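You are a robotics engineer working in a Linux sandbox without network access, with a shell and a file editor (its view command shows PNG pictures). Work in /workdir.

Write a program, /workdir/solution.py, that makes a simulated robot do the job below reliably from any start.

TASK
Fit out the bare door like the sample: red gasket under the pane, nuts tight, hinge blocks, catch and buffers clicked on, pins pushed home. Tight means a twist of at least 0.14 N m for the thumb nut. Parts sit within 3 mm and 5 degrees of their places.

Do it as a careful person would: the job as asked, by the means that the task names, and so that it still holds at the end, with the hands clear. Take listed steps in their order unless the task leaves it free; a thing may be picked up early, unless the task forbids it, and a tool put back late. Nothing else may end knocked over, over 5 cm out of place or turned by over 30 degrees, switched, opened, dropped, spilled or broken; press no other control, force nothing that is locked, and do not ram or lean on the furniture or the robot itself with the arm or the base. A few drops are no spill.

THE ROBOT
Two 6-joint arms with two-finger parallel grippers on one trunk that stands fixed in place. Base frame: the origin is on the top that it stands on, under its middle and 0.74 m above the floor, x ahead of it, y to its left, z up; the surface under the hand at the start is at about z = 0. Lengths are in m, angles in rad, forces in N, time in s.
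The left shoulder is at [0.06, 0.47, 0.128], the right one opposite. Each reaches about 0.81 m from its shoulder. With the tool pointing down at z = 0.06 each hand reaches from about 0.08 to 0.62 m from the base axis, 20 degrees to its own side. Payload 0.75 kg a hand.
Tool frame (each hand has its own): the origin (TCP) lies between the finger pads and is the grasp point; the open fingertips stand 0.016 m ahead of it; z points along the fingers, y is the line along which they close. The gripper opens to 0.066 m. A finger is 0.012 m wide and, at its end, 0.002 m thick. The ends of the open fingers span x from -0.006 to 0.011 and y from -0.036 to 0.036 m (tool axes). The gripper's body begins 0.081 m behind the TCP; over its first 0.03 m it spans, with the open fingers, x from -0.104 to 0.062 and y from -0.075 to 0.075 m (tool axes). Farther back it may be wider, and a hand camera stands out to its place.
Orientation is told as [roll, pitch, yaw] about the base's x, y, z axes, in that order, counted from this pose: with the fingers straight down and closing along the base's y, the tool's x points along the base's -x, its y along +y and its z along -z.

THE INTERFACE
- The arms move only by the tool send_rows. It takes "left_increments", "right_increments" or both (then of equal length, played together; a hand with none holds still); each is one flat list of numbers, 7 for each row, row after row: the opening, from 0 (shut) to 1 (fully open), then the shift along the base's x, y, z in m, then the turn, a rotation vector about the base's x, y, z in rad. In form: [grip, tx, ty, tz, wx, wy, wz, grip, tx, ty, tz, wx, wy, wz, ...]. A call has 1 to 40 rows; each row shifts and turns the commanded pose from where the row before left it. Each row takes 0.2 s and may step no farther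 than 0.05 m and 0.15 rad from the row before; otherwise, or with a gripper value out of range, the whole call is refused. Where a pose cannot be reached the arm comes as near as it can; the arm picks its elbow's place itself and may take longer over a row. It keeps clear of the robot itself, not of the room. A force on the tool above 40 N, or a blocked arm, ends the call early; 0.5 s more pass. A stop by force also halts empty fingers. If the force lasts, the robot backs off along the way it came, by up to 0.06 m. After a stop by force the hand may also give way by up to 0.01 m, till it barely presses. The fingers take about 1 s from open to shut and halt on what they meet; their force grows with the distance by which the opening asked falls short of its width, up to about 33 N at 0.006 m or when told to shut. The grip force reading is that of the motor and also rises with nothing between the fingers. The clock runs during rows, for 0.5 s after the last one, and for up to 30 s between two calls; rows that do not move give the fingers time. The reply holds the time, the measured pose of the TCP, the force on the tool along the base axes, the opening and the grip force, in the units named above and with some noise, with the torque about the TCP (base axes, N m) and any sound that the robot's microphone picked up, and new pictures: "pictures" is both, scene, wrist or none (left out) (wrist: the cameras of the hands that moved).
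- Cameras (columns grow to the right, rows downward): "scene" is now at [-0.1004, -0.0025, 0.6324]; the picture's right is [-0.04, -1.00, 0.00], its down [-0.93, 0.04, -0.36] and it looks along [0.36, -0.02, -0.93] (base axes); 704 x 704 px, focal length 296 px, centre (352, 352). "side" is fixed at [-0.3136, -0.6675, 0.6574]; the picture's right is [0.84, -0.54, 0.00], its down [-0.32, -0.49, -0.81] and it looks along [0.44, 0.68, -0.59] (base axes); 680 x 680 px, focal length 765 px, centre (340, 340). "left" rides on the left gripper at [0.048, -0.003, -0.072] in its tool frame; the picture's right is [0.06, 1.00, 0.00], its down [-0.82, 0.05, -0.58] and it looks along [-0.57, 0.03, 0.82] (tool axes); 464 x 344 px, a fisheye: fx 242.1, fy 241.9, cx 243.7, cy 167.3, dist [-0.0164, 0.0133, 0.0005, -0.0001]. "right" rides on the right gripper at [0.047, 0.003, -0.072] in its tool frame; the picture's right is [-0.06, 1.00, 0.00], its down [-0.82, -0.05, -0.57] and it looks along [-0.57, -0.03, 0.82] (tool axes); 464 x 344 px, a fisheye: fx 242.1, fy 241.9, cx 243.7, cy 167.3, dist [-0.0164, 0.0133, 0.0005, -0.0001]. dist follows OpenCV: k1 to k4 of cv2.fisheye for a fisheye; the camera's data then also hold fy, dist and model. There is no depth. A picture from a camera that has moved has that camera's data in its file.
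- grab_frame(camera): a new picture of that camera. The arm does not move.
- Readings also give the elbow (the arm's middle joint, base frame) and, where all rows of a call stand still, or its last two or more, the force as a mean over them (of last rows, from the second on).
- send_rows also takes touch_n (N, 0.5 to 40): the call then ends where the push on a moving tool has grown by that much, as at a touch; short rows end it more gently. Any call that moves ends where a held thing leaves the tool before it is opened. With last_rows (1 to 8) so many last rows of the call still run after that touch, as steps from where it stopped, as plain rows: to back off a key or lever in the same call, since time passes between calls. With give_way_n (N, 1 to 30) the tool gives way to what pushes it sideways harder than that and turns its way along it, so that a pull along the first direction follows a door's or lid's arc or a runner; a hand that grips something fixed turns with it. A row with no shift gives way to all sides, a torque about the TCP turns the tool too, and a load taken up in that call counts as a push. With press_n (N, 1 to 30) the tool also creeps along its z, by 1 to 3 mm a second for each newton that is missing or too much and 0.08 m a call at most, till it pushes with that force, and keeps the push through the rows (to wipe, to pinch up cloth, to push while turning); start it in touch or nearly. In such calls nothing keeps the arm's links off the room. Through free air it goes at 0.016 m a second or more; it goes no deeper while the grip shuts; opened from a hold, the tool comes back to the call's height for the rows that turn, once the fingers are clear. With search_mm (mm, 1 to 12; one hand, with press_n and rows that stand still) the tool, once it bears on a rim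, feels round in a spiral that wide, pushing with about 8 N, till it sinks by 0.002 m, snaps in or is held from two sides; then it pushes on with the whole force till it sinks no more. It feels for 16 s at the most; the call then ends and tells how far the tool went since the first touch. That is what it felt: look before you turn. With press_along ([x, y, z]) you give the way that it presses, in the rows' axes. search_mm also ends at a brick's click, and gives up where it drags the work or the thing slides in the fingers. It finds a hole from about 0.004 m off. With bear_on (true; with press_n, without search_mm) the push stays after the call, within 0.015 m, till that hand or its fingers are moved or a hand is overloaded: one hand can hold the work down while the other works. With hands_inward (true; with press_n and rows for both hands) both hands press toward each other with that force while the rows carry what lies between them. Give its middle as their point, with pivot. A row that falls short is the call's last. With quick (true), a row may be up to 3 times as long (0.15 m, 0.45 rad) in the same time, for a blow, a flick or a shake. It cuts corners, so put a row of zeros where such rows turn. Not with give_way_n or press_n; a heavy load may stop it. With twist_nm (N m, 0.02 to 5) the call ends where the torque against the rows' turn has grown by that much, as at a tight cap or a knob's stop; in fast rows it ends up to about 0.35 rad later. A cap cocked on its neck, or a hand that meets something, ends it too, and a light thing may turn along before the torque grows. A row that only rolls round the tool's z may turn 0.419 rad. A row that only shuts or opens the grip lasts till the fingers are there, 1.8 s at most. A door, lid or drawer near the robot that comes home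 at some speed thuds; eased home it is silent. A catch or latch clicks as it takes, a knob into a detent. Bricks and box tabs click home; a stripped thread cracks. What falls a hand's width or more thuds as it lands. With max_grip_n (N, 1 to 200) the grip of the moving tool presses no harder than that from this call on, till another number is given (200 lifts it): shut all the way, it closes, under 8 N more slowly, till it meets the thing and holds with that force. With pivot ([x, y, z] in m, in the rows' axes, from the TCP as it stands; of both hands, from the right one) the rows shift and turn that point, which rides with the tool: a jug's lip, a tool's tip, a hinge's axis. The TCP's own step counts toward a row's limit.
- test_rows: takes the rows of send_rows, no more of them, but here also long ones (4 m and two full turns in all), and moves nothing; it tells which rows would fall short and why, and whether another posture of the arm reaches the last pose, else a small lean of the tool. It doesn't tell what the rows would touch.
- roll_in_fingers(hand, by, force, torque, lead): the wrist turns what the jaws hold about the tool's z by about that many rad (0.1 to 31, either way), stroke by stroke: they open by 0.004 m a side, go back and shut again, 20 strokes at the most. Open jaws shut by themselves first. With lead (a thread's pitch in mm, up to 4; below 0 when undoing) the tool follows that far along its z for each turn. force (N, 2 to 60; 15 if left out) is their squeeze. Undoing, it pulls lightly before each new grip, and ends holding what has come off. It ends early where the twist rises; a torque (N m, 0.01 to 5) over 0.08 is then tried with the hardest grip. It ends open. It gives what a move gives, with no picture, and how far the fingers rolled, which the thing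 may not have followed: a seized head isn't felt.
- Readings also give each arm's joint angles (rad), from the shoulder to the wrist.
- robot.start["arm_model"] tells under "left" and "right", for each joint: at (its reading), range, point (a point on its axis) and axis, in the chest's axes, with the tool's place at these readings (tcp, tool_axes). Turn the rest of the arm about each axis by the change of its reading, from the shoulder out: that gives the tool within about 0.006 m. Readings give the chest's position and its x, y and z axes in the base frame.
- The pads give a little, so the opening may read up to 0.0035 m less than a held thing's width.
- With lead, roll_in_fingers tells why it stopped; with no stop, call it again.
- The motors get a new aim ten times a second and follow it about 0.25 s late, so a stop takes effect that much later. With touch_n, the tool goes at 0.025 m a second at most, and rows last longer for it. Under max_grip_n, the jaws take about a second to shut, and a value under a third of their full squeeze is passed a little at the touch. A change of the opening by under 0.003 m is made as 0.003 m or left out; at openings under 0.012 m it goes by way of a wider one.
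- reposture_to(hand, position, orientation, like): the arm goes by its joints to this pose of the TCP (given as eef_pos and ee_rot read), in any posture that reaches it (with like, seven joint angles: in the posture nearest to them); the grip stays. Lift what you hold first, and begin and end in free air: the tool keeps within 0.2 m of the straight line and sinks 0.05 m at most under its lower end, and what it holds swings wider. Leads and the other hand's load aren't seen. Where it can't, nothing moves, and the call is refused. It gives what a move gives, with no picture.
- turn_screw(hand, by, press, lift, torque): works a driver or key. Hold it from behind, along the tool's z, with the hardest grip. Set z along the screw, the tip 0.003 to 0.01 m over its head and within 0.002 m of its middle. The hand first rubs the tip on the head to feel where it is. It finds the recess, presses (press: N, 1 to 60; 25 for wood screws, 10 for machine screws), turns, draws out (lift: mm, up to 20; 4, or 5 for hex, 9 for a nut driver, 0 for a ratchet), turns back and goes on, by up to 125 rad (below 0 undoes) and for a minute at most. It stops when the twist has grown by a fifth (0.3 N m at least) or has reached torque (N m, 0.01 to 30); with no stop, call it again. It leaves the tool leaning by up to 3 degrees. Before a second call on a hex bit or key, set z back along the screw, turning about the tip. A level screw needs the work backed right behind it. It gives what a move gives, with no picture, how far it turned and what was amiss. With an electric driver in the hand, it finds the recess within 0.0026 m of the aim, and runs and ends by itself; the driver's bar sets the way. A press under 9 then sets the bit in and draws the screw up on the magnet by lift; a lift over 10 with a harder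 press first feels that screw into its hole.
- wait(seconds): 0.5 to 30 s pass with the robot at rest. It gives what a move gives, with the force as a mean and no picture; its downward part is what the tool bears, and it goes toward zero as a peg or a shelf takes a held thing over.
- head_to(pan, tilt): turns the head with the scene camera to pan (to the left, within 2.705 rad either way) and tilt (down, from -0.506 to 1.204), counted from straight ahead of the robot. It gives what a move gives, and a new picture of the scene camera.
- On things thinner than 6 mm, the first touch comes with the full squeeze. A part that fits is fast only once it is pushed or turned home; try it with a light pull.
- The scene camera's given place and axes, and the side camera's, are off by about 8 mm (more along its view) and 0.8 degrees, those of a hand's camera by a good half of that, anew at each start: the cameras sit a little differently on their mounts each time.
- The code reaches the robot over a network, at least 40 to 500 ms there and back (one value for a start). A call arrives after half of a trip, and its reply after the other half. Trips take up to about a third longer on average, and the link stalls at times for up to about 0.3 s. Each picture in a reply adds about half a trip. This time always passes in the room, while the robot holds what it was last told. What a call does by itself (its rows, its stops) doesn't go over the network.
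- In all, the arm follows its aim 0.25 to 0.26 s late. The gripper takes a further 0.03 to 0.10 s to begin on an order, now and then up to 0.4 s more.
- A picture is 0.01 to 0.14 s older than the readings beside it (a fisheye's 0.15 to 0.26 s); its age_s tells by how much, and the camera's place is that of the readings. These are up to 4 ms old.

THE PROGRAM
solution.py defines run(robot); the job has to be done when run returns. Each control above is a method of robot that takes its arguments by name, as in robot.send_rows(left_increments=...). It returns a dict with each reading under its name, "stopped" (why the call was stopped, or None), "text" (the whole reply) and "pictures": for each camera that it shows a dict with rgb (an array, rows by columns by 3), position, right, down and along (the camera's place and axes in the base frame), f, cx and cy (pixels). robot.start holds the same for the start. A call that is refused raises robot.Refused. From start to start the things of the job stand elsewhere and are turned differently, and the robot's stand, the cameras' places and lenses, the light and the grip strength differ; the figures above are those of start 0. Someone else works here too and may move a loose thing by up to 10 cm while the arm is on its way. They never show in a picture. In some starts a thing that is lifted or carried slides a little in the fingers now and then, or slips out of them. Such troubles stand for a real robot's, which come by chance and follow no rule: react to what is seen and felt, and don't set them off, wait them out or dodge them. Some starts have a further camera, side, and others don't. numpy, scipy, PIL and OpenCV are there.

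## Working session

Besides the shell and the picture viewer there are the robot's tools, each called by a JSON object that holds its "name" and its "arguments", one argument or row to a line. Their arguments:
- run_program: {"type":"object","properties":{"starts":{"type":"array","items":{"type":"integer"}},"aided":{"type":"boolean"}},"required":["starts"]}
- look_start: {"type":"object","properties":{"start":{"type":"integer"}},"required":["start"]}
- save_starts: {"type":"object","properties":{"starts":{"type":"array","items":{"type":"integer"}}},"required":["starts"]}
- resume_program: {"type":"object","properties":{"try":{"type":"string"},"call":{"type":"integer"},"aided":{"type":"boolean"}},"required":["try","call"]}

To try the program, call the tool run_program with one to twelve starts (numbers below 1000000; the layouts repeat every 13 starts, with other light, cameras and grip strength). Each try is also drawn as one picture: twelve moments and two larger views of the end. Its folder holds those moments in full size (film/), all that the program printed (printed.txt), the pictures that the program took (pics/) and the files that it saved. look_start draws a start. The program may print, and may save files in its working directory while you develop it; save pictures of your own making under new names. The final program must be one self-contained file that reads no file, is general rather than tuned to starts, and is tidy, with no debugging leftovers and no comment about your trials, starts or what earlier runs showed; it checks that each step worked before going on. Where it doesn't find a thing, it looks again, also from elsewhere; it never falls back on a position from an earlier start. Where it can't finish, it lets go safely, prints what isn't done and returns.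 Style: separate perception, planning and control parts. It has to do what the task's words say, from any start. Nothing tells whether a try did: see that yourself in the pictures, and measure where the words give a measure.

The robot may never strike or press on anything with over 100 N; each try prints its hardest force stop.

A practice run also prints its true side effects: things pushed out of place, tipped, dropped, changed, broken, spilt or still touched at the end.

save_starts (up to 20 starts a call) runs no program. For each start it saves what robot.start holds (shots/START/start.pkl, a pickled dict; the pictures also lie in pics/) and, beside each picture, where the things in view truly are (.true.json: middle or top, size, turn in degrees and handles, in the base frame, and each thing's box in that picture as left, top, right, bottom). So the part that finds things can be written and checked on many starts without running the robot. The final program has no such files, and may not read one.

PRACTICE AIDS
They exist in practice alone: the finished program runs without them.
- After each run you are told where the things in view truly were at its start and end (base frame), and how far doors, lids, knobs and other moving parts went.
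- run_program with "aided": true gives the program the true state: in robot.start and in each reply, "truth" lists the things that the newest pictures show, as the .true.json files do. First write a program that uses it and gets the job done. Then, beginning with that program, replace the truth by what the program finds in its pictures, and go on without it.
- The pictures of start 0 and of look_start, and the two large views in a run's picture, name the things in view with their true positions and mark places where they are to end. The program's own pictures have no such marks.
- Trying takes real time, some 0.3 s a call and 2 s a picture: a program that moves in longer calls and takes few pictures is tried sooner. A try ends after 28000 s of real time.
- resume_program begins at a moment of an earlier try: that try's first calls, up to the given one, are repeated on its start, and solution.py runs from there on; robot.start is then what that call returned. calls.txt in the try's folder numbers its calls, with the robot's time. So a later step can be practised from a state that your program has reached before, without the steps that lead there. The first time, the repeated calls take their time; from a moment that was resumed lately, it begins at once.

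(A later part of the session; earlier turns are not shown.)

```bash
cd /workdir && cat src/40_plan.py && cat src/30_calib.py
```

```text
# ======================================================================================================
# Planning
# ======================================================================================================

@dataclass(frozen=True, eq=False)
class Seat:
    """Where a part belongs, in the door's frame."""
    kind: Kind
    place: tuple
    entry: float = 0.0          # how far short of its place the part first meets its guides
    yaws: tuple = (0, np.pi)    # the turns at which it may be brought in, the better ones first
    behind: float = 0.0         # how far behind the place the part's frame lies

    def pose(self, yaw=None):
        return flat(*self.place, self.yaws[0] if yaw is None else yaw) @ flat(-self.behind, 0)

    def __str__(self):
        return f"{self.kind.name} at ({1e3 * self.place[0]:.0f}, {1e3 * self.place[1]:.0f}) mm on the door"


ACROSS = (np.pi / 2, -np.pi / 2)
SLANTED = (np.pi / 4, -np.pi / 4, 3 * np.pi / 4, -3 * np.pi / 4)
ANY = tuple(np.radians(np.arange(0, 360, 30)))

SEATS = (Seat(GASKET, (0, 0, 0.002), 0.009), Seat(PANE, (0, 0, 0.006), 0.005),
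         *(Seat(BAR, (0, v, 0.012), 0.020) for v in (0.031, -0.031)),
         *(Seat(NUT, (u, v, 0.020), 0.012, ANY) for u in (0.036, -0.036) for v in (0.031, -0.031)),
         *(Seat(BLOCK, (u, 0.052, 0.002), 0.007) for u in (-0.098, 0.098)),
         Seat(CATCH, (0, -0.057, 0.002), 0.007),
         *(Seat(BUFFER, (u, v, 0.002), 0.009, yaws + SLANTED)
           for u in (0.104, -0.104) for v, yaws in ((0, (0, np.pi)), (-0.052, ACROSS))),
         *(Seat(PIN, (u, 0.052, 0.020), PIN_TIP - PIN_HEAD / 2, (yaw,)) for u, yaw in ((-0.08, np.pi), (0.08, 0))))

POSTS = np.array([seat.place[:2] for seat in SEATS if seat.kind in (NUT, BLOCK, CATCH, BUFFER)]
                 + [(u, v) for u in (-0.06, 0.06) for v in (-0.004, 0.004)])    # what stands up from the bare door

REACH = 0.565               # from the shoulder to the wrist, seen from above
WRIST = 0.2                 # from the wrist to the TCP
CARRY_Z = 0.085             # the TCP's height on its way
FINGERTIPS = np.array([0.003, 0, TIP])
PIN_GRIP = 0.015            # from the middle of a pin's head to that of the fingertips

# Points on the widest parts of the hand, in the tool frame: its rail, its bracket and its camera.
HULL = 1e-3 * np.array([[x, y, -81] for x in (-30, 16, 62) for y in (-75, -38, 0, 38, 75)]
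                       + [[x, y, z] for x, z in ((-104, -81), (-67, -81), (75, -60)) for y in (-20, 20)])
OPEN_TIPS = FINGERTIPS + [[0, -0.036, 0], [0, 0.036, 0]]


@dataclass(frozen=True)
class Grasp:
    """A way to hold a part: turned about the upright, and leaning about the line along which the fingers close."""
    kind: Kind
    turn: float = 0.0
    lean: float = 0.0
    skew: float = 0.0       # a further turn of the hand, which the part follows as the fingers shut
    along: float = 0.0      # how far from the part's middle it is held
    across: float = 0.0
    spare: float = 0.014    # how much wider than the part the fingers open

    @property
    def crosswise(self):
        """Whether the fingers hold other sides than those that stay free on the door."""
        return not self.kind.round and abs(np.sin(self.turn)) > 0.5

    @property
    def width(self):
        if self.kind in (GASKET, PIN):
            return GASKET_WALL if self.kind is GASKET else PIN_SHAFT
        return self.kind.size[0 if (self.kind is CATCH) != self.crosswise else 1]

    @property
    def opening(self):
        return min(self.width + self.spare + 0.016 * abs(self.skew), FULL_OPENING)

    @property
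    def final(self):
        """Whether the part can go to its seat in this grasp."""
        if self.kind in SHEETS:     # the fingers have to stay between the studs
            return abs(self.along) + 0.028 * abs(self.lean) < 0.016
        return not (self.crosswise or self.lean or (self.kind is PIN and self.turn))

    @property
    def tool(self):
        """The tool's pose in the part's frame. A pin is held by its shaft, its tip under the camera."""
        along, yaw = {PIN: (PIN_GRIP, np.pi), CATCH: (0, np.pi / 2)}.get(self.kind, (self.along, 0))
        pads = flat(along, self.across, self.kind.tips + 0.005 * abs(self.lean), yaw + self.turn + self.skew)
        return pads @ frame(turn=(0, self.lean, 0)) @ FINGERS_DOWN @ frame(-FINGERTIPS * [self.kind is not NUT, 1, 1])


def grasps_of(kind):
    turns = ANY if kind.round else (0, np.pi) + ACROSS * (kind in (BLOCK, CATCH))
    alongs = (0, 0.014, -0.014, 0.028, -0.028) + (0.042, -0.042) * (kind is BAR) if kind in SHEETS else (0,)
    walls = np.array([1, -1]) * (GASKET.size[1] - GASKET_WALL) / 2 if kind is GASKET else (0,)
    grasps = [Grasp(kind, turn, lean, 0, along, across)
              for turn, lean, along, across in product(turns, (0, 0.3, -0.3, 0.55, -0.55), alongs, walls)]
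    narrow = [grasp for grasp in grasps if kind is CATCH and grasp.crosswise and grasp.lean]
    return grasps + [replace(grasp, skew=skew) for grasp in narrow for skew in (0.4, -0.4)]


def hover(pose, height=CARRY_Z):
    """The pose drawn back along the fingers to a height."""
    return pose @ frame((0, 0, (height - pose[2, 3]) / pose[2, 2]))


def reaches(arm, pose):
    """Whether the pose lies within the arm's length and the turn of its wrist."""
    return (length(apply(pose, (0, 0, -WRIST))[:2] - arm.chain.shoulder[:2]) < REACH
            and abs(arm.joints_for(pose)[5]) < 2.85)


def stand_clearance(stand, pose):
    """How far the hand keeps from the sloping stand and the sample on it."""
    front, right, left = stand
    x, y, z = apply(pose, np.vstack([HULL, OPEN_TIPS])).T
    return np.max([(z - 0.075 - 1.19 * (x - front)) / 1.55, front - 0.02 - x, right - y, y - left], axis=0).min()


def mast_clearance(pose):
    """How far the hand keeps from the axis of the robot's mast."""
    return length(apply(pose, HULL)[:, :2]).min()


def awkwardness(arm, stand, pose):
    """The cost of a pose: near the stand, the mast or the arm's own foot, or with far to turn. Infinite if barred."""
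    room = stand_clearance(stand, pose)
    if room < 0.004 or not reaches(arm, pose):
        return np.inf
    shoulder = arm.chain.shoulder[:2]
    rooms = np.array([room, mast_clearance(pose) - 0.02, length(apply(pose, HULL)[:, :2] - shoulder).min() - 0.06,
                      length(apply(pose, FINGERTIPS)[:2] - shoulder) - FOOT.size[0] / 2])
    return 60 * np.maximum(0.025 - rooms, 0).sum() + 0.15 * abs(arm.joints_for(pose)[5] - arm.joints[5])


def juts_up(door, points):
    """Whether the door has its rim or one of its posts at these points."""
    posts = length(apply(inverse(door), points)[:, None, :2] - POSTS).min(1) < 0.007
    return posts | (on_door(door, points, 0.002) & ~on_door(door, points, -0.004))


def crowding(view, door, part, grasp):
    """The share of the ground under the open fingers that other things take up."""
    steps = np.linspace(0, 0.02, 9)
    spots = np.array([(x, sign * (grasp.opening / 2 - 0.003 + step), TIP)
                      for step in steps for x in (-0.007, -0.002, 0.003, 0.008, 0.013) for sign in (-1, 1)])
    spots = apply(part.pose @ replace(grasp, lean=0).tool, spots) * [1, 1, 0] + UP * (part.pose[2, 3] + 0.003)
    pixels = view.project(spots)
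    bare = (part.ground, "white" if part.ground == "green" else "mat")  # the pane mirrors the lamps
    free = np.max([view.sample(view.paint(name), pixels) for name in bare], axis=0)
    known = view.sample(view.without(part.kind, part.pose).clear, pixels) * view.shows(pixels)
    taken = np.maximum((1 - free) * known, juts_up(door, spots) * (part.ground != "green"))
    return np.average(taken, weights=np.repeat(np.linspace(3, 0.5, len(steps)), 10))


def plan_route(arm, stand, goal, opening, height=CARRY_Z):
    """Poses that lead over the things on the bench to above the goal; None if the arm cannot get down to it."""
    here = arm.pose
    lift = [arm.lifted(height)] if here[2, 3] < height - 0.01 else []
    open_spot = np.array([0.2, np.sign(arm.chain.shoulder[1]) * 0.22, 0.14])
    detour = [arm.lifted(0.12), arm.swung(here, open_spot), arm.swung(goal, open_spot), hover(goal, 0.12)]
    margin = [goal] + [frame((x, y, -0.01)) @ goal for x, y in 0.004 * np.array([(1, 1), (-1, 1), (-1, -1), (1, -1)])]
    if length((hover(goal) - hover(here))[:2, 3]) < 0.01 and length(gap(here, goal)[3:]) < 0.1:
        lift = []
    for route in (lift + [hover(goal, height)], detour + [hover(goal, height)]):
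        path = arm.path(route, 0.04, 0.3)
        if (min(stand_clearance(stand, arm.chain.pose(joints)) for joints in path[len(path) // 4:]) > 0
                and arm.can_follow(route + margin, opening)):
            return route
    return None


def best_of(arm, stand, options, opening, height=CARRY_Z):
    """The cheapest of (choice, tool pose, extra cost) that the arm gets to, and the route; None if there is none."""
    costs = [awkwardness(arm, stand, pose) + extra for _, pose, extra in options]
    for index in np.argsort(costs)[:40]:
        choice, pose, _ = options[index]
        route = np.isfinite(costs[index]) and plan_route(arm, stand, pose, opening(choice), height)
        if route:
            return choice, route
    return None


def plan_grasp(arm, stand, part, failed, view=None, height=CARRY_Z):
    """A grasp, unlike the tool poses that have failed, and the route to it."""
    def cost(grasp):
        crowd = crowding(view, arm.calibration.door, part, grasp) if view else 0
        tried = sum(length((pose - part.pose @ grasp.tool)[:3, 3]) < 0.007 for pose in failed)
        return ((8 if part.ground == "green" else 3) * (not grasp.final) + 4 * abs(grasp.lean) + abs(grasp.skew)
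                + 40 * abs(grasp.along) + 15 * crowd + 2 * tried)

    grasps = [replace(grasp, spare=0.009) if part.astray else grasp for grasp in grasps_of(part.kind)]
    options = [(grasp, part.pose @ grasp.tool, cost(grasp)) for grasp in grasps]
    return best_of(arm, stand, options, lambda grasp: grasp.opening, height)


def plan_seating(arm, stand, door, seat, held):
    """The turn at which a part that lies so in the hand is brought to its seat, and the route there."""
    short = flat(-0.014 * (seat.kind is PIN and seat.entry > 0), 0)     # the hand goes only as far as the block
    options = [(yaw, door @ seat.pose(yaw) @ short @ inverse(held), 1.5 * (seat.kind is BUFFER and yaw in SLANTED))
               for yaw in seat.yaws]
    return best_of(arm, stand, options, lambda _: Grasp(seat.kind).opening)


def plan_stroke(arm, stand):
    """The least and the greatest roll of the wrist at which the hand, where it is, keeps clear of things."""
    def free(roll):
        poses = [arm.pose @ flat(0, 0, 0, angle) for angle in np.linspace(0, roll - arm.roll, 12)]
        return min(stand_clearance(stand, pose) for pose in poses) > 0.004 and arm.can_roll(roll - arm.roll)

    return [next((roll for roll in np.linspace(end, arm.roll, 5)[:-1] if free(roll)), arm.roll) for end in (-2.85, 2.85)]


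def plan_passing(giver, taker, stand, door):
    """A seat between the glazing bars where one hand can lay its part for another, and the route there."""
    def option(u, yaw, swing):
        seat = Seat(kind, (u, v, GROUNDS["green"]), 0, (yaw + swing,), PIN_GRIP * (kind is PIN))
        spans = [length(apply(door, seat.place)[:2] - arm.chain.shoulder[:2]) for arm in (giver, taker)]
        wrong_way = kind is PIN and not all(reaches(taker, door @ seat.pose(yaw + swing + off) @ Grasp(PIN).tool)
                                            for off in (-0.25, 0, 0.25))
        cost = 100 * max(*spans, 0.545) + 10 * abs(u) + 3 * abs(swing) + 20 * wrong_way
        return seat, door @ seat.pose() @ inverse(giver.held), cost

    kind, shares = giver.grasp.kind, np.linspace(-1, 1, 5)
    leeway, v, slant = {BAR: (0, -0.004, 0), CATCH: (0.03, 0, 0.3), PIN: (0.028, 0, 0.5)}.get(kind, (0.04, 0, 0.3))
    yaws = (0, np.pi) if kind in (BAR, CATCH, PIN) else ACROSS
    options = [option(*way) for way in product(np.unique(leeway * shares), yaws, np.unique(slant * shares))]
    return best_of(giver, stand, options, lambda _: Grasp(kind).opening)


def plan_view(arm, stand, place):
    """The route to a pose from which the hand's camera overlooks a place on the bench."""
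    offset = place[:2] - arm.chain.shoulder[:2]
    spot = arm.chain.shoulder[:2] + unit(offset) * np.clip(length(offset), 0.2, 0.5)
    poses = [hand_pose(*unit(spot) * max(length(spot), 0.15), 0.16, yaw) for yaw in ANY]
    options = [(pose, pose, 60 * max(apply(inverse(pose), place)[0], 0)) for pose in poses]     # it sees little behind
    plan = best_of(arm, stand, options, lambda _: FULL_OPENING, 0.16)
    return plan and plan[1]


def plan_pin_view(arm, stand, door, seat):
    """The route to a pose from which a pin's tip is seen to stand out beyond the door's rim."""
    options = []
    for yaw in seat.yaws[0] + np.array([np.pi / 2, 0, -np.pi / 2]):
        camera = np.array([np.sign(seat.place[0]) * 0.055, seat.place[1] - 0.02 * np.sin(yaw), 0.075])
        pose = door @ hand_pose(*camera, yaw) @ frame((-0.048, 0, 0))
        options.append((pose, pose, 0))
    return best_of(arm, stand, options, lambda _: FULL_OPENING)


def plan_hold(arm, stand, door, seat):
    """A pose at which the shut fingers press on the far hinge block, clear of the hand at a pin; and the route."""
    end = -np.sign(seat.place[0])
    top = apply(door, (end * 0.098, seat.place[1], FLOOR_Z + BLOCK.size[2]))
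    pusher = door @ seat.pose() @ flat(-0.06, 0) @ Grasp(PIN).tool
    taken = np.vstack([apply(raised(pusher, rise), HULL) for rise in (0, 0.025, 0.05)])
    options = []
    for swing, lean, yaw in product((-0.5, 0, 0.5, 1, 1.5), (0.5, 0.68), ANY):
        away = door[:3, :3] @ (end * np.cos(swing), -np.sin(swing), 0)
        spot = top + 0.0045 * away      # the leaning fingers skid a little under load
        pose = frame(spot, lean * np.cross(UP, away)) @ hand_pose(0, 0, 0, yaw) @ frame(-FINGERTIPS)
        hull = apply(pose, HULL)
        apart, bend = length(hull[:, None] - taken).min(), arm.joints_for(pose)[4]  # a straight wrist steers badly
        wants = np.maximum([0.05 - apart, 0.045 - hull[:, 2].min(), 0.3 - bend], 0)
        options.append((pose, pose, wants @ (150, 200, 8) + 0.6 * abs(swing)))
    return best_of(arm, stand, options, lambda _: 0, 0.11)


# ======================================================================================================
# Perception: where the hands, their cameras and the door truly are
# ======================================================================================================

class Calibration:
    """A Kalman filter over each arm's joint errors, its camera's mount, the door's pose and that of a part."""

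    OFFSETS, SAG, MOUNT, DRIFT = slice(0, 6), 6, slice(7, 13), slice(13, 19)
    ARM_SPREAD = np.r_[0.02, 0.015, 0.015, 0.04, 0.04, 0.04, 0.01, [0.005] * 3, [0.007] * 3,
                       [0.0006] * 3, [0.003] * 3]
    DOOR, PART = np.arange(38, 41), np.arange(41, 44)

    def __init__(self, start):
        self.chains = {side: Chain(start, side) for side in SIDES}
        self.slots = {side: np.arange(19) + 19 * i for i, side in enumerate(SIDES)}
        self.mounts = {side: inverse(read_pose(start, side)) @ View(start["pictures"][side]).pose for side in SIDES}
        self.state = np.zeros(44)
        self.covariance = np.diag(np.r_[self.ARM_SPREAD, self.ARM_SPREAD, np.ones(6)] ** 2)
        self.window_open = True

    @property
    def door(self):
        return self.place(self.DOOR)

    def place(self, thing):
        x, y, yaw = self.state[thing]
        return flat(x, y, 0, yaw)

    def assume(self, thing, pose, spread, turn):
        """Begin anew with the door or a part at about this pose."""
        self.state[thing] = pose[0, 3], pose[1, 3], yaw_of(pose)
        self.covariance[thing] = self.covariance[:, thing] = 0
        self.doubt(thing, spread, turn)

    def doubt(self, thing, spread, turn):
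        self.covariance[thing, thing] += np.array([spread, spread, turn]) ** 2

    def travelled(self, side, joint_change):
        """The small posture-bound part of the error is forgotten as the arm moves on."""
        keep = np.exp(-length(joint_change * [1, 1, 1, 1, 1, 0.3]) / 0.6 - 0.01)
        drift = self.slots[side][self.DRIFT]
        self.state[drift] *= keep
        self.covariance[drift] *= keep
        self.covariance[:, drift] *= keep
        self.covariance[drift, drift] += (1 - keep ** 2) * self.ARM_SPREAD[self.DRIFT] ** 2

    def joint_errors(self, own, joints):
        stretch = np.sin(joints[1] + 0.2) + np.sin(joints[1] + joints[2]) - 1.5
        return own[self.OFFSETS] + own[self.SAG] * stretch * np.eye(6)[1]

    def tool(self, side, joints, own=None):
        own = self.state[self.slots[side]] if own is None else own
        return nudged(self.chains[side].pose(joints + self.joint_errors(own, joints)), own[self.DRIFT])

    def mount(self, side, own=None):
        own = self.state[self.slots[side]] if own is None else own
        return nudged(self.mounts[side], own[self.MOUNT])

    def camera(self, side, joints):
        return self.tool(side, joints) @ self.mount(side)

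    def joints_for(self, side, goal, near):
        """The joint readings at which the tool truly stands at the goal."""
        own = self.state[self.slots[side]]
        true = self.chains[side].solve(nudged(goal, -own[self.DRIFT]), near + self.joint_errors(own, near))
        return true - self.joint_errors(own, true - self.joint_errors(own, near))

    def adopt(self, slots, values, covariance):
        """Take over sharper values for some slots of the state, and let the rest follow."""
        spread = self.covariance[np.ix_(slots, slots)]
        gain = self.covariance[:, slots] @ np.linalg.inv(spread)
        self.state = self.state + gain @ (values - self.state[slots])
        self.covariance = self.covariance - gain @ (spread - covariance) @ gain.T
        self.covariance = (self.covariance + self.covariance.T) / 2

    def learn(self, view, slots, edges, camera_of, *looks, plausible=lambda fit: True):
        """Fit some slots of the state to a picture. None if it does not show what is expected."""
        fit = fit_edges(view, edges, camera_of, self.state[slots], self.covariance[np.ix_(slots, slots)], *looks)
        self.last = fit  #DEV
        if fit is None or fit.surprise > 50 or not plausible(fit):
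            return None
        self.adopt(slots, fit.values, fit.covariance)
        return fit

    def learn_fingers(self, view, side, width):
        return self.learn(view, self.slots[side][self.MOUNT], finger_edges(width),
                          lambda twist: nudged(self.mounts[side], twist), "black", None, (30, 20, 10, 5, 3), 60)

    def seen_from(self, side, joints, thing, lie=np.eye(4)):
        """The slots on which the camera's pose in a thing's frame depends, and that pose as their function."""
        def camera_of(values):
            camera = self.tool(side, joints, values[:19]) @ self.mount(side, values[:19])
            return inverse(flat(*values[19:21], 0, values[21]) @ lie) @ camera

        return np.r_[self.slots[side], thing], camera_of

    def learn_roughly(self, side, joints, seen):
        """Take in that the door seems to stand at about this pose to a hand's camera."""
        slots, camera_of = self.seen_from(side, joints, self.DOOR)
        camera, spread = self.camera(side, joints), self.covariance[np.ix_(slots, slots)]
        error, rates = slopes(lambda values: gap(seen, camera @ inverse(camera_of(values)))[[0, 1, 5]], self.state[slots])
        gain = spread @ rates.T @ np.linalg.inv(rates @ spread @ rates.T + np.diag([0.004, 0.004, 0.03]) ** 2)
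        self.adopt(slots, self.state[slots] - gain @ error, spread - gain @ rates @ spread)

    def learn_door(self, view, side, joints, reaches=(8, 4, 3)):
        def whole(fit):
            shown, support = (counts[:4].reshape(2, 2).sum(1) for counts in (fit.shown, fit.support))
            return not np.any((shown >= 25) & (support < 0.15 * shown))

        slots, camera_of = self.seen_from(side, joints, self.DOOR)
        return self.learn(view, slots, door_edges(self.window_open), camera_of, "steel", "mat", reaches, 30,
                          plausible=whole)

    def learn_part(self, view, side, joints, kind, lie):
        slots, camera_of = self.seen_from(side, joints, self.PART, lie)
        edges = part_edges(kind, camera_of(self.state[slots])[:3, 3])
        return self.learn(view, slots, edges, camera_of, kind.paint, None, (6, 3, 2), 0.25 * len(edges[0]))


def read_pose(reply, side):
    turn = Rotation.from_euler("xyz", reply[side + "_ee_rot"]).as_matrix()
    return frame(reply[side + "_eef_pos"], turn) @ FINGERS_DOWN
```

```bash
cd /workdir && cat src/20_view.py && cat src/35_parts.py; cat /tmp/ed.py; cat exp/resume.py exp/r1.py exp/j3.py
```

```text
# ======================================================================================================
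# Perception: pictures
# ======================================================================================================

class View:
    """A picture with its lens, the pose it was taken from, and its colours sorted by paint."""

    def __init__(self, picture):
        self.rgb = picture["rgb"].astype(np.float32)
        self.focal = np.array([picture["f"], picture.get("fy", picture["f"])])
        self.centre = np.array([picture["cx"], picture["cy"]])
        self.fisheye = np.array(picture["dist"]) if picture.get("model") == "fisheye" else None
        axes = np.array([picture["right"], picture["down"], picture["along"]]).T
        self.pose = frame(picture["position"], Rotation.from_matrix(axes).as_matrix())
        self.clear = np.ones(self.rgb.shape[:2], np.float32)    # 0 where the robot's own fingers are
        self.paints = {}

    def project(self, points, pose=None):
        pose = self.pose if pose is None else pose
        local = (np.asarray(points) - pose[:3, 3]) @ pose[:3, :3]
        if self.fisheye is None:
            return local[..., :2] / np.maximum(local[..., 2:], 1e-3) * self.focal + self.centre
        radius = length(local[..., :2]) + 1e-12
        angle = np.arctan2(radius, local[..., 2])
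        bent = angle * np.polyval(np.r_[self.fisheye[::-1], 1], np.minimum(angle, 1.5) ** 2)
        return local[..., :2] * (bent / radius)[..., None] * self.focal + self.centre

    def shows(self, pixels, margin=3):
        size = np.array(self.rgb.shape[1::-1])
        return np.all((pixels > margin) & (pixels < size - 1 - margin), axis=-1)

    @staticmethod
    def sample(image, pixels):
        grid = np.clip(pixels, -9, 9999).reshape(len(pixels), -1, 2).astype(np.float32)
        values = cv2.remap(image, grid[..., 0], grid[..., 1], cv2.INTER_LINEAR)
        return values.reshape(pixels.shape[:-1] + image.shape[2:])

    def paint(self, name):
        """Where the picture shows this paint, from 0 to 1."""
        if not self.paints:
            self.paints = sort_paints(self.rgb)
        return self.paints[name]

    def level(self, name):
        """An image that falls where one steps off a thing of this paint."""
        red, green, blue = np.moveaxis(self.rgb, -1, 0)
        if name == "chrome":
            return self.rgb.min(-1) - self.rgb.max(-1)
        return {"steel": red, "white": red, "black": -green, "brass": red - blue, "blue": blue - green,
                "red": red - green, "green": green - np.maximum(red, blue)}[name]

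    def trace(self, pixels, normals, reach, paint, beyond=None):
        """Follow each outward normal to where the paint ends. Gives these pixels and which were found."""
        steps = np.arange(-reach - 5, reach + 5.01, 0.5)
        across = normals[:, ::-1] * [1, -1]
        line = pixels[:, None] + steps[None, :, None] * normals[:, None]

        def profile(image):
            return sum(self.sample(image, line + k * across[:, None]) for k in (-1, 0, 1)) / 3

        def window(values, first, last):
            return np.mean([values[:, spots + k] for k in range(first, last + 1)], 0)

        spots = np.arange(10, len(steps) - 10)
        inner = profile(self.paint(paint))
        outer = profile(self.paint(beyond)) if beyond else 1 - inner
        level = profile(np.ascontiguousarray(self.level(paint)))
        fall = window(level, -2, -1) - window(level, 1, 2)
        fitting = np.minimum(1, 2.5 * window(inner, -6, -1)) * window(outer, 4, 8)
        merit = np.where(fitting > 0.7, np.clip(fall, 0, None) ** 0.5, 0) / (1 + (steps[spots] / reach) ** 2)
        rows, best = np.arange(len(pixels)), merit.argmax(1)
        near = spots[best][:, None] + np.arange(-5, 5)
        drop = np.maximum(level[rows[:, None], near] - level[rows[:, None], near + 1], 0)
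        drop = np.maximum(drop - 0.4 * drop.max(1, keepdims=True), 0) + 1e-9
        found = pixels + ((drop * (steps[near] + 0.25)).sum(1) / drop.sum(1))[:, None] * normals
        clear = np.minimum(self.sample(self.clear, found), self.sample(self.clear, found + 2 * normals)) > 0.99
        return found, (merit.max(1) > 0) & (fall[rows, best] > 8) & self.shows(found) & clear

    def outline(self, kind, pose):
        """The convex outline, in pixels, of a part at this pose."""
        return cv2.convexHull(self.project(apply(pose, np.vstack(kind.bodies))).astype(np.float32))[:, 0]

    def without(self, kind, pose):
        """This view with a part blanked out."""
        view = copy(self)
        cover = cv2.fillConvexPoly(np.zeros_like(self.clear), np.round(self.outline(kind, pose)).astype(np.int32), 1)
        view.clear = self.clear * (1 - cv2.dilate(cover, np.ones((7, 7), np.uint8)))
        return view

    def normals(self, points, along, outward, pose=None):
        """Pixels of points on edges, and the edges' outward normals in the picture."""
        pixels = self.project(points, pose)
        normals = unit((self.project(points + 1e-4 * along, pose) - pixels)[:, ::-1] * [1, -1])
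        side = np.sum(normals * (self.project(points + 1e-4 * outward, pose) - pixels), 1)
        return pixels, normals * np.where(side < 0, -1, 1)[:, None]


def hues(rgb):
    """How much greener than red, and how much bluer than green, each pixel is."""
    red, green, blue = np.moveaxis(rgb, -1, 0)
    return (green - red) / (green + red + 8), (blue - green) / (blue + green + 8)


def sort_paints(rgb):
    """Masks of the paints on the bench. Its green mat tells the picture's brightness and colour cast."""
    rgb = cv2.GaussianBlur(rgb, (0, 0), 0.7)
    greenness, blueness = hues(rgb)
    washed_out = (rgb[..., 2] > 242) & (blueness > 0.01)
    matlike = (greenness > 0.08) & (greenness < 0.42) & (blueness > -0.22) & (blueness < -0.01) & (rgb[..., 1] > 55)
    mat = np.median(rgb[matlike], 0) if matlike.sum() > 300 else 125 * MAT_COLOUR
    mat_green = mat[1]
    rgb = np.minimum(rgb * (MAT_COLOUR * mat_green / mat).astype(np.float32), 255)
    (red, green, blue), (greenness, blueness) = np.moveaxis(rgb, -1, 0), hues(rgb)
    greenish = greenness > 0.111
    blue_paint = (greenness > 0.1) & (washed_out | ((blueness > 0.1) & (blue > 0.45 * mat_green))
                                      | ((blueness > 0.22) & (blue > 0.25 * mat_green)))
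    green_paint = greenish & (blueness < -0.2) & (green > 0.4 * mat_green)
    black = (green < 0.42 * mat_green) | (~greenish & (green < 0.9 * mat_green))
    warm = (greenness < 0.08) & (red - blue > 0.16 * red + 8)
    red_paint = (greenness < -0.16) & (red - green > 1.2 * (green - blue) + 8)
    grey = ~greenish & ~warm & ~blue_paint
    masks = {"mat": greenish & ~blue_paint & ~green_paint & (green > 0.36 * mat_green),
             "steel": grey & (green > 0.55 * mat_green),
             "white": ~greenish & ~blue_paint & (green > 0.6 * mat_green) & (red - blue < 0.25 * red + 8),
             "black": black & ~warm & ~blue_paint & ~green_paint,
             "chrome": grey,
             "colour": ~grey,
             "wood": warm & ~red_paint,
             "brass": (warm & ~red_paint) | (grey & (green > 1.15 * mat_green)),
             "red": red_paint,
             "blue": blue_paint,
             "green": green_paint}
    return {name: mask.astype(np.float32) for name, mask in masks.items()}


def bench_grid(centre, half, cell):
    """Points of a level grid: rows run along x, columns along y."""
    x, y = (c + np.arange(-round(h / cell), round(h / cell) + 1) * cell for c, h in zip(centre, half))
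    return np.stack(np.meshgrid(x, y, [0.0], indexing="ij"), -1)[:, :, 0]


def door_edges(window):
    """Points on the door's rim, and on its window: places, directions, outward normals, side numbers."""
    rows = []
    outlines = [(DOOR_HALF, RIM_Z, 1, 0.002)] + [(WINDOW_HALF, FLOOR_Z, -1, 0.005)] * window
    for half, height, facing, corner in outlines:
        for axis in (0, 1):
            for sign in (1, -1):
                along, outward = np.eye(3)[1 - axis], np.eye(3)[axis] * sign
                number = rows[-1][-1] + 1 if rows else 0
                for s in np.arange(corner - half[1 - axis], half[1 - axis] - corner + 1e-9, 0.002):
                    place = outward * half[axis] + along * s + UP * height
                    rows.append(np.r_[place, along, outward * facing, number])
    rows = np.array(rows)
    return rows[:, :3], rows[:, 3:6], rows[:, 6:9], rows[:, 9].astype(int)


def search_door(view, centre, reach, yaws):
    """The door's likeliest pose within reach of centre, and how much of its rim was seen (0 to 1)."""
    cell = 0.002
    grid = bench_grid(centre, np.array(reach) + 0.16, cell)
    pixels = view.project(grid + UP * RIM_Z)
    steel, mat = (view.sample(view.paint(name), pixels) for name in ("steel", "mat"))
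    points, _, outward, _ = door_edges(window=False)
    best = (-1.0, None)
    for yaw in yaws:
        score = -0.5
        for image, offset in ((steel - mat, -0.005), (mat - steel, 0.005)):
            template = np.zeros((161, 161), np.float32)
            cells = np.round(apply(flat(0, 0, 0, yaw), points + offset * outward) / cell).astype(int) + 80
            np.add.at(template, (cells[:, 0], cells[:, 1]), 0.5 / len(points))
            score = score + 0.25 + cv2.matchTemplate(image, template, cv2.TM_CCORR)
        row, column = np.unravel_index(score.argmax(), score.shape)
        if score.max() > best[0]:
            best = (score.max(), flat(*grid[row + 80, column + 80, :2], 0, yaw))
    return best[1], best[0]


def finger_edges(width):
    """Points on the outline of both fingers in the tool frame, as door_edges gives them."""
    rows = []
    for sign in (-1, 1):
        for (a, b), count, outward in zip(FINGER_EDGES, (6, 24, 20), ((0, -1, 0), (0, -1, 0), (1, 0, 0))):
            mirror, number = np.array([1, sign, 1]), rows[-1][-1] + 1 if rows else 0
            for s in np.linspace(0, 1, count):
                place = (a + s * (b - a) + [0, width / 2, 0]) * mirror
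                rows.append(np.r_[place, unit(b - a) * mirror, outward * mirror, number])
    rows = np.array(rows)
    return rows[:, :3], rows[:, 3:6], rows[:, 6:9], rows[:, 9].astype(int)


def finger_cover(view, mount, width):
    """1 where a hand's camera sees past the fingers, 0 on them and on the hand behind them."""
    clear = cv2.circle(np.zeros(view.rgb.shape[:2], np.uint8), view.centre.astype(int).tolist(), 245, 1, -1)
    _, back, ridge = FINGER_EDGES
    knuckle = 1e-3 * np.array([[18, 25, -31], [23, 28, -37], [23, 200, -38], [-20, 200, -80]])
    corners = np.vstack([back[::-1], [[-0.0013, 0, TIP], [0.0082, 0, TIP]], ridge, knuckle,
                         [[-0.04, 0, -0.08], [-0.04, -width / 2, -0.062], [-0.025, 0.006, -0.048]]])
    outline = np.vstack([np.linspace(a, b, 8) for a, b in zip(corners, np.roll(corners, -1, 0))])
    for sign in (-1, 1):
        pixels = view.project((outline + [0, width / 2, 0]) * [1, sign, 1], mount)
        cv2.fillPoly(clear, [np.round(pixels).astype(np.int32)], 0)
    return cv2.erode(clear, np.ones((3, 3), np.uint8)).astype(np.float32)


def robust_fit(misfit, groups, mean, covariance, start, blur):
    """Most likely values for edge misfits (pixels) and a Gaussian prior; also their covariance.

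    All points share an unknown bias, and each group another one; points far off count for little."""
    count, biases = len(mean), groups.max() + 2
    member = np.c_[np.eye(biases - 1)[groups], np.ones(len(groups))]
    prior = np.diag(np.r_[np.zeros(count), np.full(biases - 1, 0.3 ** -2), 0.6 ** -2])
    prior[:count, :count] = np.linalg.inv(covariance)
    values, centre = np.r_[start, np.zeros(biases)], np.r_[mean, np.zeros(biases)]
    for scale in (2 * blur, blur, blur):
        errors, jacobian = misfit(values[:count])
        errors, jacobian = errors + member @ values[count:], np.hstack([jacobian, member])
        weights = 1 / (scale ** 2 + errors ** 2)
        information = jacobian.T @ (jacobian * weights[:, None]) + prior
        values = values - np.linalg.solve(information, jacobian.T @ (weights * errors) + prior @ (values - centre))
    return values[:count], np.linalg.inv(information)[:count, :count], misfit(values[:count])[0] + values[-1]


def part_edges(kind, eye):
    """Points on a part's outline as seen from a place in its own frame, as door_edges gives them."""
    bodies = kind.bodies
    ahead = unit(np.vstack(bodies).mean(0) - eye)
    across = np.linalg.svd(ahead[None])[2][1:]

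    def flatten(points):
        return (1e3 * ((points - eye) @ across.T) / ((points - eye) @ ahead)[..., None]).astype(np.float32)

    hulls = [body[cv2.convexHull(flatten(body), returnPoints=False)[:, 0]] for body in bodies]
    rows, spacing = [], max(0.0007, kind.size[1] / 30)
    for number, hull in enumerate(hulls):
        others = [flatten(other) for other in hulls if other is not hull]
        for a, b in zip(hull, np.roll(hull, -1, 0)):
            count = max(1, int(length(b - a) / spacing))
            shares = (np.arange(count) + 0.5) / count
            direction = flatten(b) - flatten(a)
            group = 8 * number + int(np.round(np.arctan2(*direction) / (np.pi / 4))) % 8
            for point in a + shares[:, None] * (b - a):
                if all(cv2.pointPolygonTest(other, flatten(point).tolist(), True) < -8 for other in others):
                    rows.append(np.r_[point, unit(b - a), point - bodies[number].mean(0), group])
    rows = np.array(rows)
    if kind is NUT:     # its knurled side mirrors what is round it, so the top's near edge is not sure to show
        rows = rows[np.sum(unit(rows[:, 6:8]) * unit(eye - rows[:, :3])[:, :2], 1) < 0.12]
    return rows[:, :3], rows[:, 3:6], rows[:, 6:9], rows[:, 9].astype(int)


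@dataclass
class Fit:
    """Values at which a model's edges fall where a picture shows them."""
    values: np.ndarray
    covariance: np.ndarray
    surprise: float         # their squared distance from the prior, in its own spreads
    shown: np.ndarray       # how many points of each side are in clear view
    support: np.ndarray     # how many of them agree

    @property
    def share(self):
        return self.support.sum() / max(self.shown.sum(), 1)

    @property
    def gaps(self):
        """How many sides are in clear view and yet hardly agree."""
        return np.sum((self.shown >= 10) & (self.support < 0.25 * self.shown))


def fit_edges(view, edges, camera_of, mean, covariance, paint, beyond, reaches, least):
    """Fit values, for which camera_of gives the camera's pose in the model's frame. None if it is not seen."""
    points, along, outward, groups = edges
    values = mean
    for reach in reaches:
        pixels, normals = view.normals(points, along, outward, camera_of(values))
        found, seen = view.trace(pixels, normals, reach, paint, beyond)
        if seen.sum() < least:
            return None

        def misfit(at):
            camera = camera_of(at)
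            errors, by_twist = slopes(lambda twist: np.sum(
                (view.project(points[seen], nudged(camera, twist)) - found[seen]) * normals[seen], 1), np.zeros(6))
            return errors, by_twist @ slopes(lambda x: gap(camera, camera_of(x)), at)[1]

        values, narrowed, errors = robust_fit(misfit, groups[seen], mean, covariance, values, max(0.5, reach / 6))
    close = np.abs(errors) < 1.4
    if close.sum() < max(least, 0.6 * len(close)):
        return None
    in_view = view.shows(pixels) & (view.sample(view.clear, pixels + 2 * normals) > 0.99)
    return Fit(values, narrowed, (values - mean) @ np.linalg.solve(covariance, values - mean),
               *(np.bincount(some, minlength=groups.max() + 1) for some in (groups[in_view], groups[seen][close])))


# ======================================================================================================
# Perception: the loose parts and the bench
# ======================================================================================================

def footprints(view, kind, centre, half, cell, height):
    """Outlines on the bench, in m, of the spots above which a thing of this paint and height may stand."""
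    grid = bench_grid(centre, half, cell)
    image = view.paint(kind.paint) * view.clear
    levels = {PIN: (0.5,), NUT: (0.9,)}.get(kind, (0.1, 0.5, 0.9))
    cover = 1.0
    for level in levels:
        pixels = view.project(grid + UP * (height + level * kind.size[2]))
        cover = np.minimum(cover, view.sample(image, pixels) * view.shows(pixels, 0))
    mask = (cover > 0.4).astype(np.uint8)
    bridge = max(1, int((0.006 if kind in (GASKET, PANE) else 0.002) / cell / 2)) * 2 + 1
    mask = cv2.morphologyEx(mask, cv2.MORPH_CLOSE, np.ones((bridge, bridge), np.uint8))
    contours, nesting = cv2.findContours(mask, cv2.RETR_CCOMP, cv2.CHAIN_APPROX_NONE)
    return [grid[contour[:, 0, 1], contour[:, 0, 0], :2] for number, contour in enumerate(contours)
            if len(contour) > 8 and nesting[0, number, 3] < 0]


def rectangle(outline):
    """The pose of the least rectangle round an outline, and its length and width."""
    middle, sides, angle = cv2.minAreaRect((1e3 * outline).astype(np.float32))
    yaw = np.radians(angle) + np.pi / 2 * (sides[1] > sides[0])
    return flat(*np.array(middle) / 1e3, 0, yaw), np.sort(sides)[::-1] / 1e3


def drawn_out(view, pose, sides):
    """A glazing bar's rectangle; drawn out to its whole length if it ends where the view is blocked."""
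    for sign in (1, -1):
        beyond = view.project(apply(pose, [(sign * (sides[0] / 2 + 0.008), 0, BAR.size[2] / 2)]))
        if 0.025 < sides[0] < 0.098 and not np.any(view.shows(beyond) * view.sample(view.clear, beyond)):
            return pose @ flat(sign * (BAR.size[0] - sides[0]) / 2, 0), np.array([BAR.size[0], sides[1]])
    return pose, sides


def head_first(middle, outline):
    """The frame of a pin, from the pose of its middle and its outline."""
    local = apply(inverse(middle), np.c_[outline, np.zeros(len(outline))])
    ends = [np.ptp(local[sign * local[:, 0] > 0.008, 1]) for sign in (-1, 1)]
    return middle @ flat(0, 0, 0, 0 if ends[0] > ends[1] else np.pi) @ flat((PIN_HEAD - PIN.size[0]) / 2, 0)


def ground_round(view, kind, pose, grounds):
    """The paint that surrounds a part in the picture, or None if it is none of the grounds."""
    hull = view.outline(kind, pose)
    ring = np.vstack([np.linspace(a, b, 2 + int(length(b - a)))[1:] for a, b in zip(hull, np.roll(hull, -1, 0))])
    ring = ring + 5 * unit(ring - hull.mean(0))
    clear = view.sample(view.clear, ring) * view.shows(ring, 0)
    shares = [np.sum(view.sample(view.paint(ground), ring) * clear) / (clear.sum() + 1) for ground in grounds]
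    return grounds[np.argmax(shares)] if max(shares) > 0.35 and sum(shares) > 0.55 else None


def spot_parts(view, kind, centre, half, grounds=("mat",)):
    """The parts of a kind that a picture shows within a rectangle, roughly placed, the best match first."""
    grounds = [ground for ground in grounds + ("wood",) * bool(kind.rest) if ground != kind.paint]
    blur = length(view.pose[:3, 3] - np.r_[centre, 0]) / view.focal[0]
    cell, found = float(np.clip(blur / 2, 0.0005, 0.001)), []
    size, glare = np.array(kind.size[:2]), 1.6 * blur * (kind.paint in ("white", "chrome"))
    for ground in grounds:
        lie = kind.lying_on(ground)
        for outline in footprints(view, kind, centre, np.array(half) + kind.size[0] / 2, cell, lie[2, 3]):
            pose, sides = drawn_out(view, *rectangle(outline)) if kind is BAR else rectangle(outline)
            misfit = length((sides + cell - glare - size) / (0.0012 + blur + 0.04 * size))
            if misfit < 2.2:
                pose = (head_first(pose, outline) if kind is PIN else pose) @ lie
                if ground_round(view, kind, pose, grounds) == ground:
                    found.append((misfit, Part(kind, pose, ground)))
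    return [part for _, part in sorted(found, key=lambda entry: entry[0])]


def spot_leaning(view, kind, centre, half, door):
    """Patches within a rectangle that may be flat parts of a kind, lying on other things."""
    height = 0.012
    patches = map(rectangle, footprints(view, kind, centre, np.array(half) + kind.size[0] / 2, 0.001, height))
    return [Part(kind, raised(pose, height), "steel" if on_door(door, pose[:3, 3]) else "mat", propped=True)
            for pose, sides in patches if np.all(np.abs(sides / kind.size[:2] - 1) < (0.3, 0.5))]


def fit_pose(view, kind, pose, spread, reaches=(5, 3, 2)):
    """How a part truly lies, as a twist along its own axes from the pose where it is thought to be."""
    def camera_of(twist):
        return inverse(pose @ nudged(np.eye(4), twist)) @ view.pose

    edges = part_edges(kind, camera_of(np.zeros(6))[:3, 3])
    spread = np.r_[spread[:5], 1e-4 if kind.round else spread[5]]
    beyond = "colour" if kind is CATCH else None    # its dark magnet strips are no edges
    return fit_edges(view, edges, camera_of, np.zeros(6), np.diag(spread ** 2), kind.paint, beyond, reaches,
                     0.12 * len(edges[0]))


def with_true_tilt(view, part):
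    """A flat part at the height and tilt that a picture shows. None if a propped one is not to be seen."""
    level, free = (fit_pose(view, part.kind, part.pose, [0.006, 0.006, rise, tilt, tilt, 0.1], (14, 7, 4, 2))
                   for rise, tilt in ((0.001, 0.008), (0.012, 0.15)))
    note('  tilt', fs(level), '|', fs(free), free.values * 1e3 if free else '')  #DEV
    if free and free.share > 0.8 and (part.propped or not level or level.surprise > 25
                                      or free.share > level.share + (0 if part.astray else 0.1)):
        pose = part.pose @ nudged(np.eye(4), free.values)
        if -0.005 < pose[2, 3] < 0.04 and pose[2, 2] > 0.75:
            return replace(part, pose=pose, propped=True)
    return None if part.propped else part


def pin_shortfall(view, home):
    """How far a pin stands short of its home pose, by where the streaks on its chrome end.

    None if the pin or its block is not there."""
    axis, radius, step = home @ frame((0, 0, PIN.size[2] / 2)), PIN.size[2] / 2, 0.0005
    block = view.project(apply(axis, np.linspace((0.009, 0, 0), (0.02, 0, 0), 12)))
    if view.sample(view.paint(BLOCK.paint), block).mean() < 0.7:
        return None
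    facing = unit(apply(inverse(axis), view.pose[:3, 3]) * [0, 1, 1])
    across = np.arange(-10, 11)[:, None] * step
    arc = across * np.cross(facing, (1, 0, 0)) + np.sqrt(radius ** 2 - across ** 2) * facing
    backs = np.arange(-0.006, 0.046, step)
    grey = view.sample(view.rgb.mean(-1), view.project(apply(axis, arc - backs[:, None, None] * [1, 0, 0])))
    streaks = np.abs(np.diff(grey, 2, axis=1)).sum(1)
    ends = np.arange(16, len(backs) - 8)
    before, after = (np.array([streaks[first:first + 8].mean() for first in firsts]) for firsts in (ends - 8, ends))
    best = np.argmax((before - after) / (after + 0.3 * streaks.max()))
    return backs[ends[best]] - PIN_HEAD / 2 if before[best] > max(100, 2.5 * after[best]) else None


def on_door(door, points, margin=0.0):
    return np.all(np.abs(apply(inverse(door), points)[..., :2]) < DOOR_HALF + margin, axis=-1)


class Bench:
    """What the head's camera shows: the loose parts and the stand of the sample."""

    CENTRE, HALF = (0.19, 0.0), (0.29, 0.48)

    def __init__(self, picture, door, feet):
        view = View(picture)
        self.camera, self.feet = self.true_camera(view, door), feet
        self.parts = []
        self.update(picture, door)
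        view.pose = self.camera
        self.stand = self.find_stand(view, door)

    @staticmethod
    def true_camera(view, door):
        """The camera's pose, corrected by the door's rim."""
        seen = search_door(view, door[:2, 3], (0.04, 0.04), yaw_of(door) + np.radians(np.arange(-4, 5)))[0]
        rough = frame((door - seen)[:3, 3]) @ view.pose
        fit = fit_edges(view, door_edges(window=False), lambda twist: inverse(door) @ nudged(rough, twist), np.zeros(6),
                        np.diag([0.008, 0.008, 0.02, 0.015, 0.015, 0.03]) ** 2, "steel", "mat", (5, 3, 2), 100)
        return nudged(rough, fit.values) if fit else rough

    def patches(self, view, paint, height):
        """The points on the bench, patch by patch, above which a paint shows at some height."""
        grid = bench_grid(self.CENTRE, self.HALF, 0.002)
        mask = (view.sample(view.paint(paint), view.project(grid + UP * height)) > 0.5).astype(np.uint8)
        count, labels = cv2.connectedComponents(cv2.morphologyEx(mask, cv2.MORPH_OPEN, np.ones((3, 3), np.uint8)))
        return [grid[labels == label] for label in range(1, count)]

    def find_stand(self, view, door):
        """The front edge (x) and the two sides (y) of the white stand behind the door."""
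        points = np.vstack([patch for patch in self.patches(view, "white", RIM_Z) if len(patch) > 1500])
        behind = (points[:, 0] > door[0, 3] + 0.05) & (np.abs(points[:, 1] - door[1, 3]) < 0.3)
        points = points[behind & ~on_door(door, points, 0.008)]
        if len(points) < 500:
            return door[0, 3] + 0.13, door[1, 3] - 0.2, door[1, 3] + 0.2
        front = np.percentile(points[:, 0], 1)
        return front, *np.percentile(points[points[:, 0] < front + 0.04, 1], (1, 99))

    def update(self, picture, door):
        """List the parts beside the door. Pins are too thin to be made out from here, but their cradle is not."""
        view = View(picture)
        view.pose = self.camera
        for foot in self.feet:
            view = view.without(FOOT, foot)
        parts = [part for kind in KINDS if kind is not PIN for part in spot_parts(view, kind, self.CENTRE, self.HALF)]
        for patch in self.patches(view, "wood", 0.004):
            if all(0.065 < side < 0.125 for side in rectangle(patch[:, :2])[1]):
                parts += [Part(PIN, frame(patch.mean(0)) @ PIN.lying_on("wood"), "wood") for _ in range(2)]
        self.parts = [part for part in parts if not on_door(door, part.pose[:3, 3])]

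    def forget(self, part):
        """Strike the listed part that is likeliest to be this one."""
        near = [other for other in self.parts
                if other.kind is part.kind and length((other.pose - part.pose)[:2, 3]) < 0.12]
        if near and part.ground in ("mat", "wood"):
            self.parts.remove(min(near, key=lambda other: length((other.pose - part.pose)[:2, 3])))
import re
def sub(f, a, b, n=1):
    p=f if f[0]=='/' else '/workdir/src/'+f; s=open(p).read()
    assert s.count(a)==n, (f, a, s.count(a))
    open(p,'w').write(s.replace(a,b))
def resumed(robot, run, call, done):
    """A Job as it stood after this call of an earlier try."""
    global SPY
    import glob
    L = []; f = open(f'/workdir/runs/{run}/log.pkl', 'rb')
    while True:
        try: L.append(pickle.load(f))
        except Exception: break
    files = sorted(glob.glob(f'/workdir/runs/{run}/pics/*.png'), key=lambda p: int(os.path.basename(p).split('_')[0]))
    by, cnt = {}, {}
    for p in files: by.setdefault(os.path.basename(p)[:-4].split('_')[1], []).append(p)
    scenes = []
    for e in L:
        for k, v in e['r']['pictures'].items():
            i = cnt.get(k, 0); cnt[k] = i + 1
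            if e['n'] == 0 or (k == 'scene' and not scenes):
                v['rgb'] = cv2.imread(by[k][i])[..., ::-1]
                if e['n']: scenes.append(v)
    now = robot.start
    SPY = Spy(robot); SPY.start = L[0]['r']
    rig = Rig(SPY); SPY.rig = rig
    pre = L[call + 1]['pre']; c = rig.calibration
    last = next(e['r'] for e in L[call::-1] if 'left_eef_pos' in e['r'])
    notes = open(f'/workdir/runs/{run}/notes.txt').read()
    kinds = {k.name: k for k in KINDS}
    for arm in rig.arms:
        arm.joints = None; arm.read(now if 'left_eef_pos' in now else last); arm.slack = pre['slack'][arm.side]
        arm.overhang = float(re.search(r'OVERHANG %s (\S+)' % arm.side, notes).group(1)) / 1e3
        arm.axis = arm.chain.pose(arm.joints + arm.slack + arm.SAG)[:3, 2]
        arm.opening = FULL_OPENING * next(e['kw'][arm.side + '_increments'][-7] for e in L[call::-1] if e['name'] == 'send_rows' and arm.side + '_increments' in e['kw'])
        if pre['held'][arm.side]:
            arm.grasp, arm.held = Grasp(kinds[pre['held'][arm.side][0]]), pre['held'][arm.side][1]
    c.state, c.covariance, c.window_open = pre['state'].copy(), pre['cov'].copy(), pre['window']
    rig.done = [SEATS[i] for i in done]
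    first = next(e['pre'] for e in L if e.get('tag', '').startswith('take'))
    lookout = Lookout.__new__(Lookout); lookout.rig, lookout.calibration = rig, c
    lookout.bench = Bench(scenes[0], flat(*first['state'][38:40], 0, first['state'][40]), [arm.chain.foot for arm in rig.arms])
    job = Job.__new__(Job); job.rig, job.calibration, job.lookout = rig, c, lookout
    job.handler, job.wanted, job.misses = None, None, []
    return job


def guarded(body):
    def run(robot):
        try:
            body(robot)
        except Exception:
            note(traceback.format_exc())
        note('END')
    return run
@guarded
def run(robot):
    job = resumed(robot, '026_start109', 208, (0, 1, 2, 3, 4))
    job.lookout.bench.parts = [Part(NUT, flat(0.036, -0.044), "mat")]
    Job.TRIES = 4
    Screwing.finish = lambda *a: None
    job.fit(SEATS[5])
real_run = run


def run(robot):
    global SPY
    SPY = Spy(robot)
    try:
        real_run(SPY)
        SPY.grab_frame(camera="scene")
    except Exception:
        note(traceback.format_exc())
    note('END')
```

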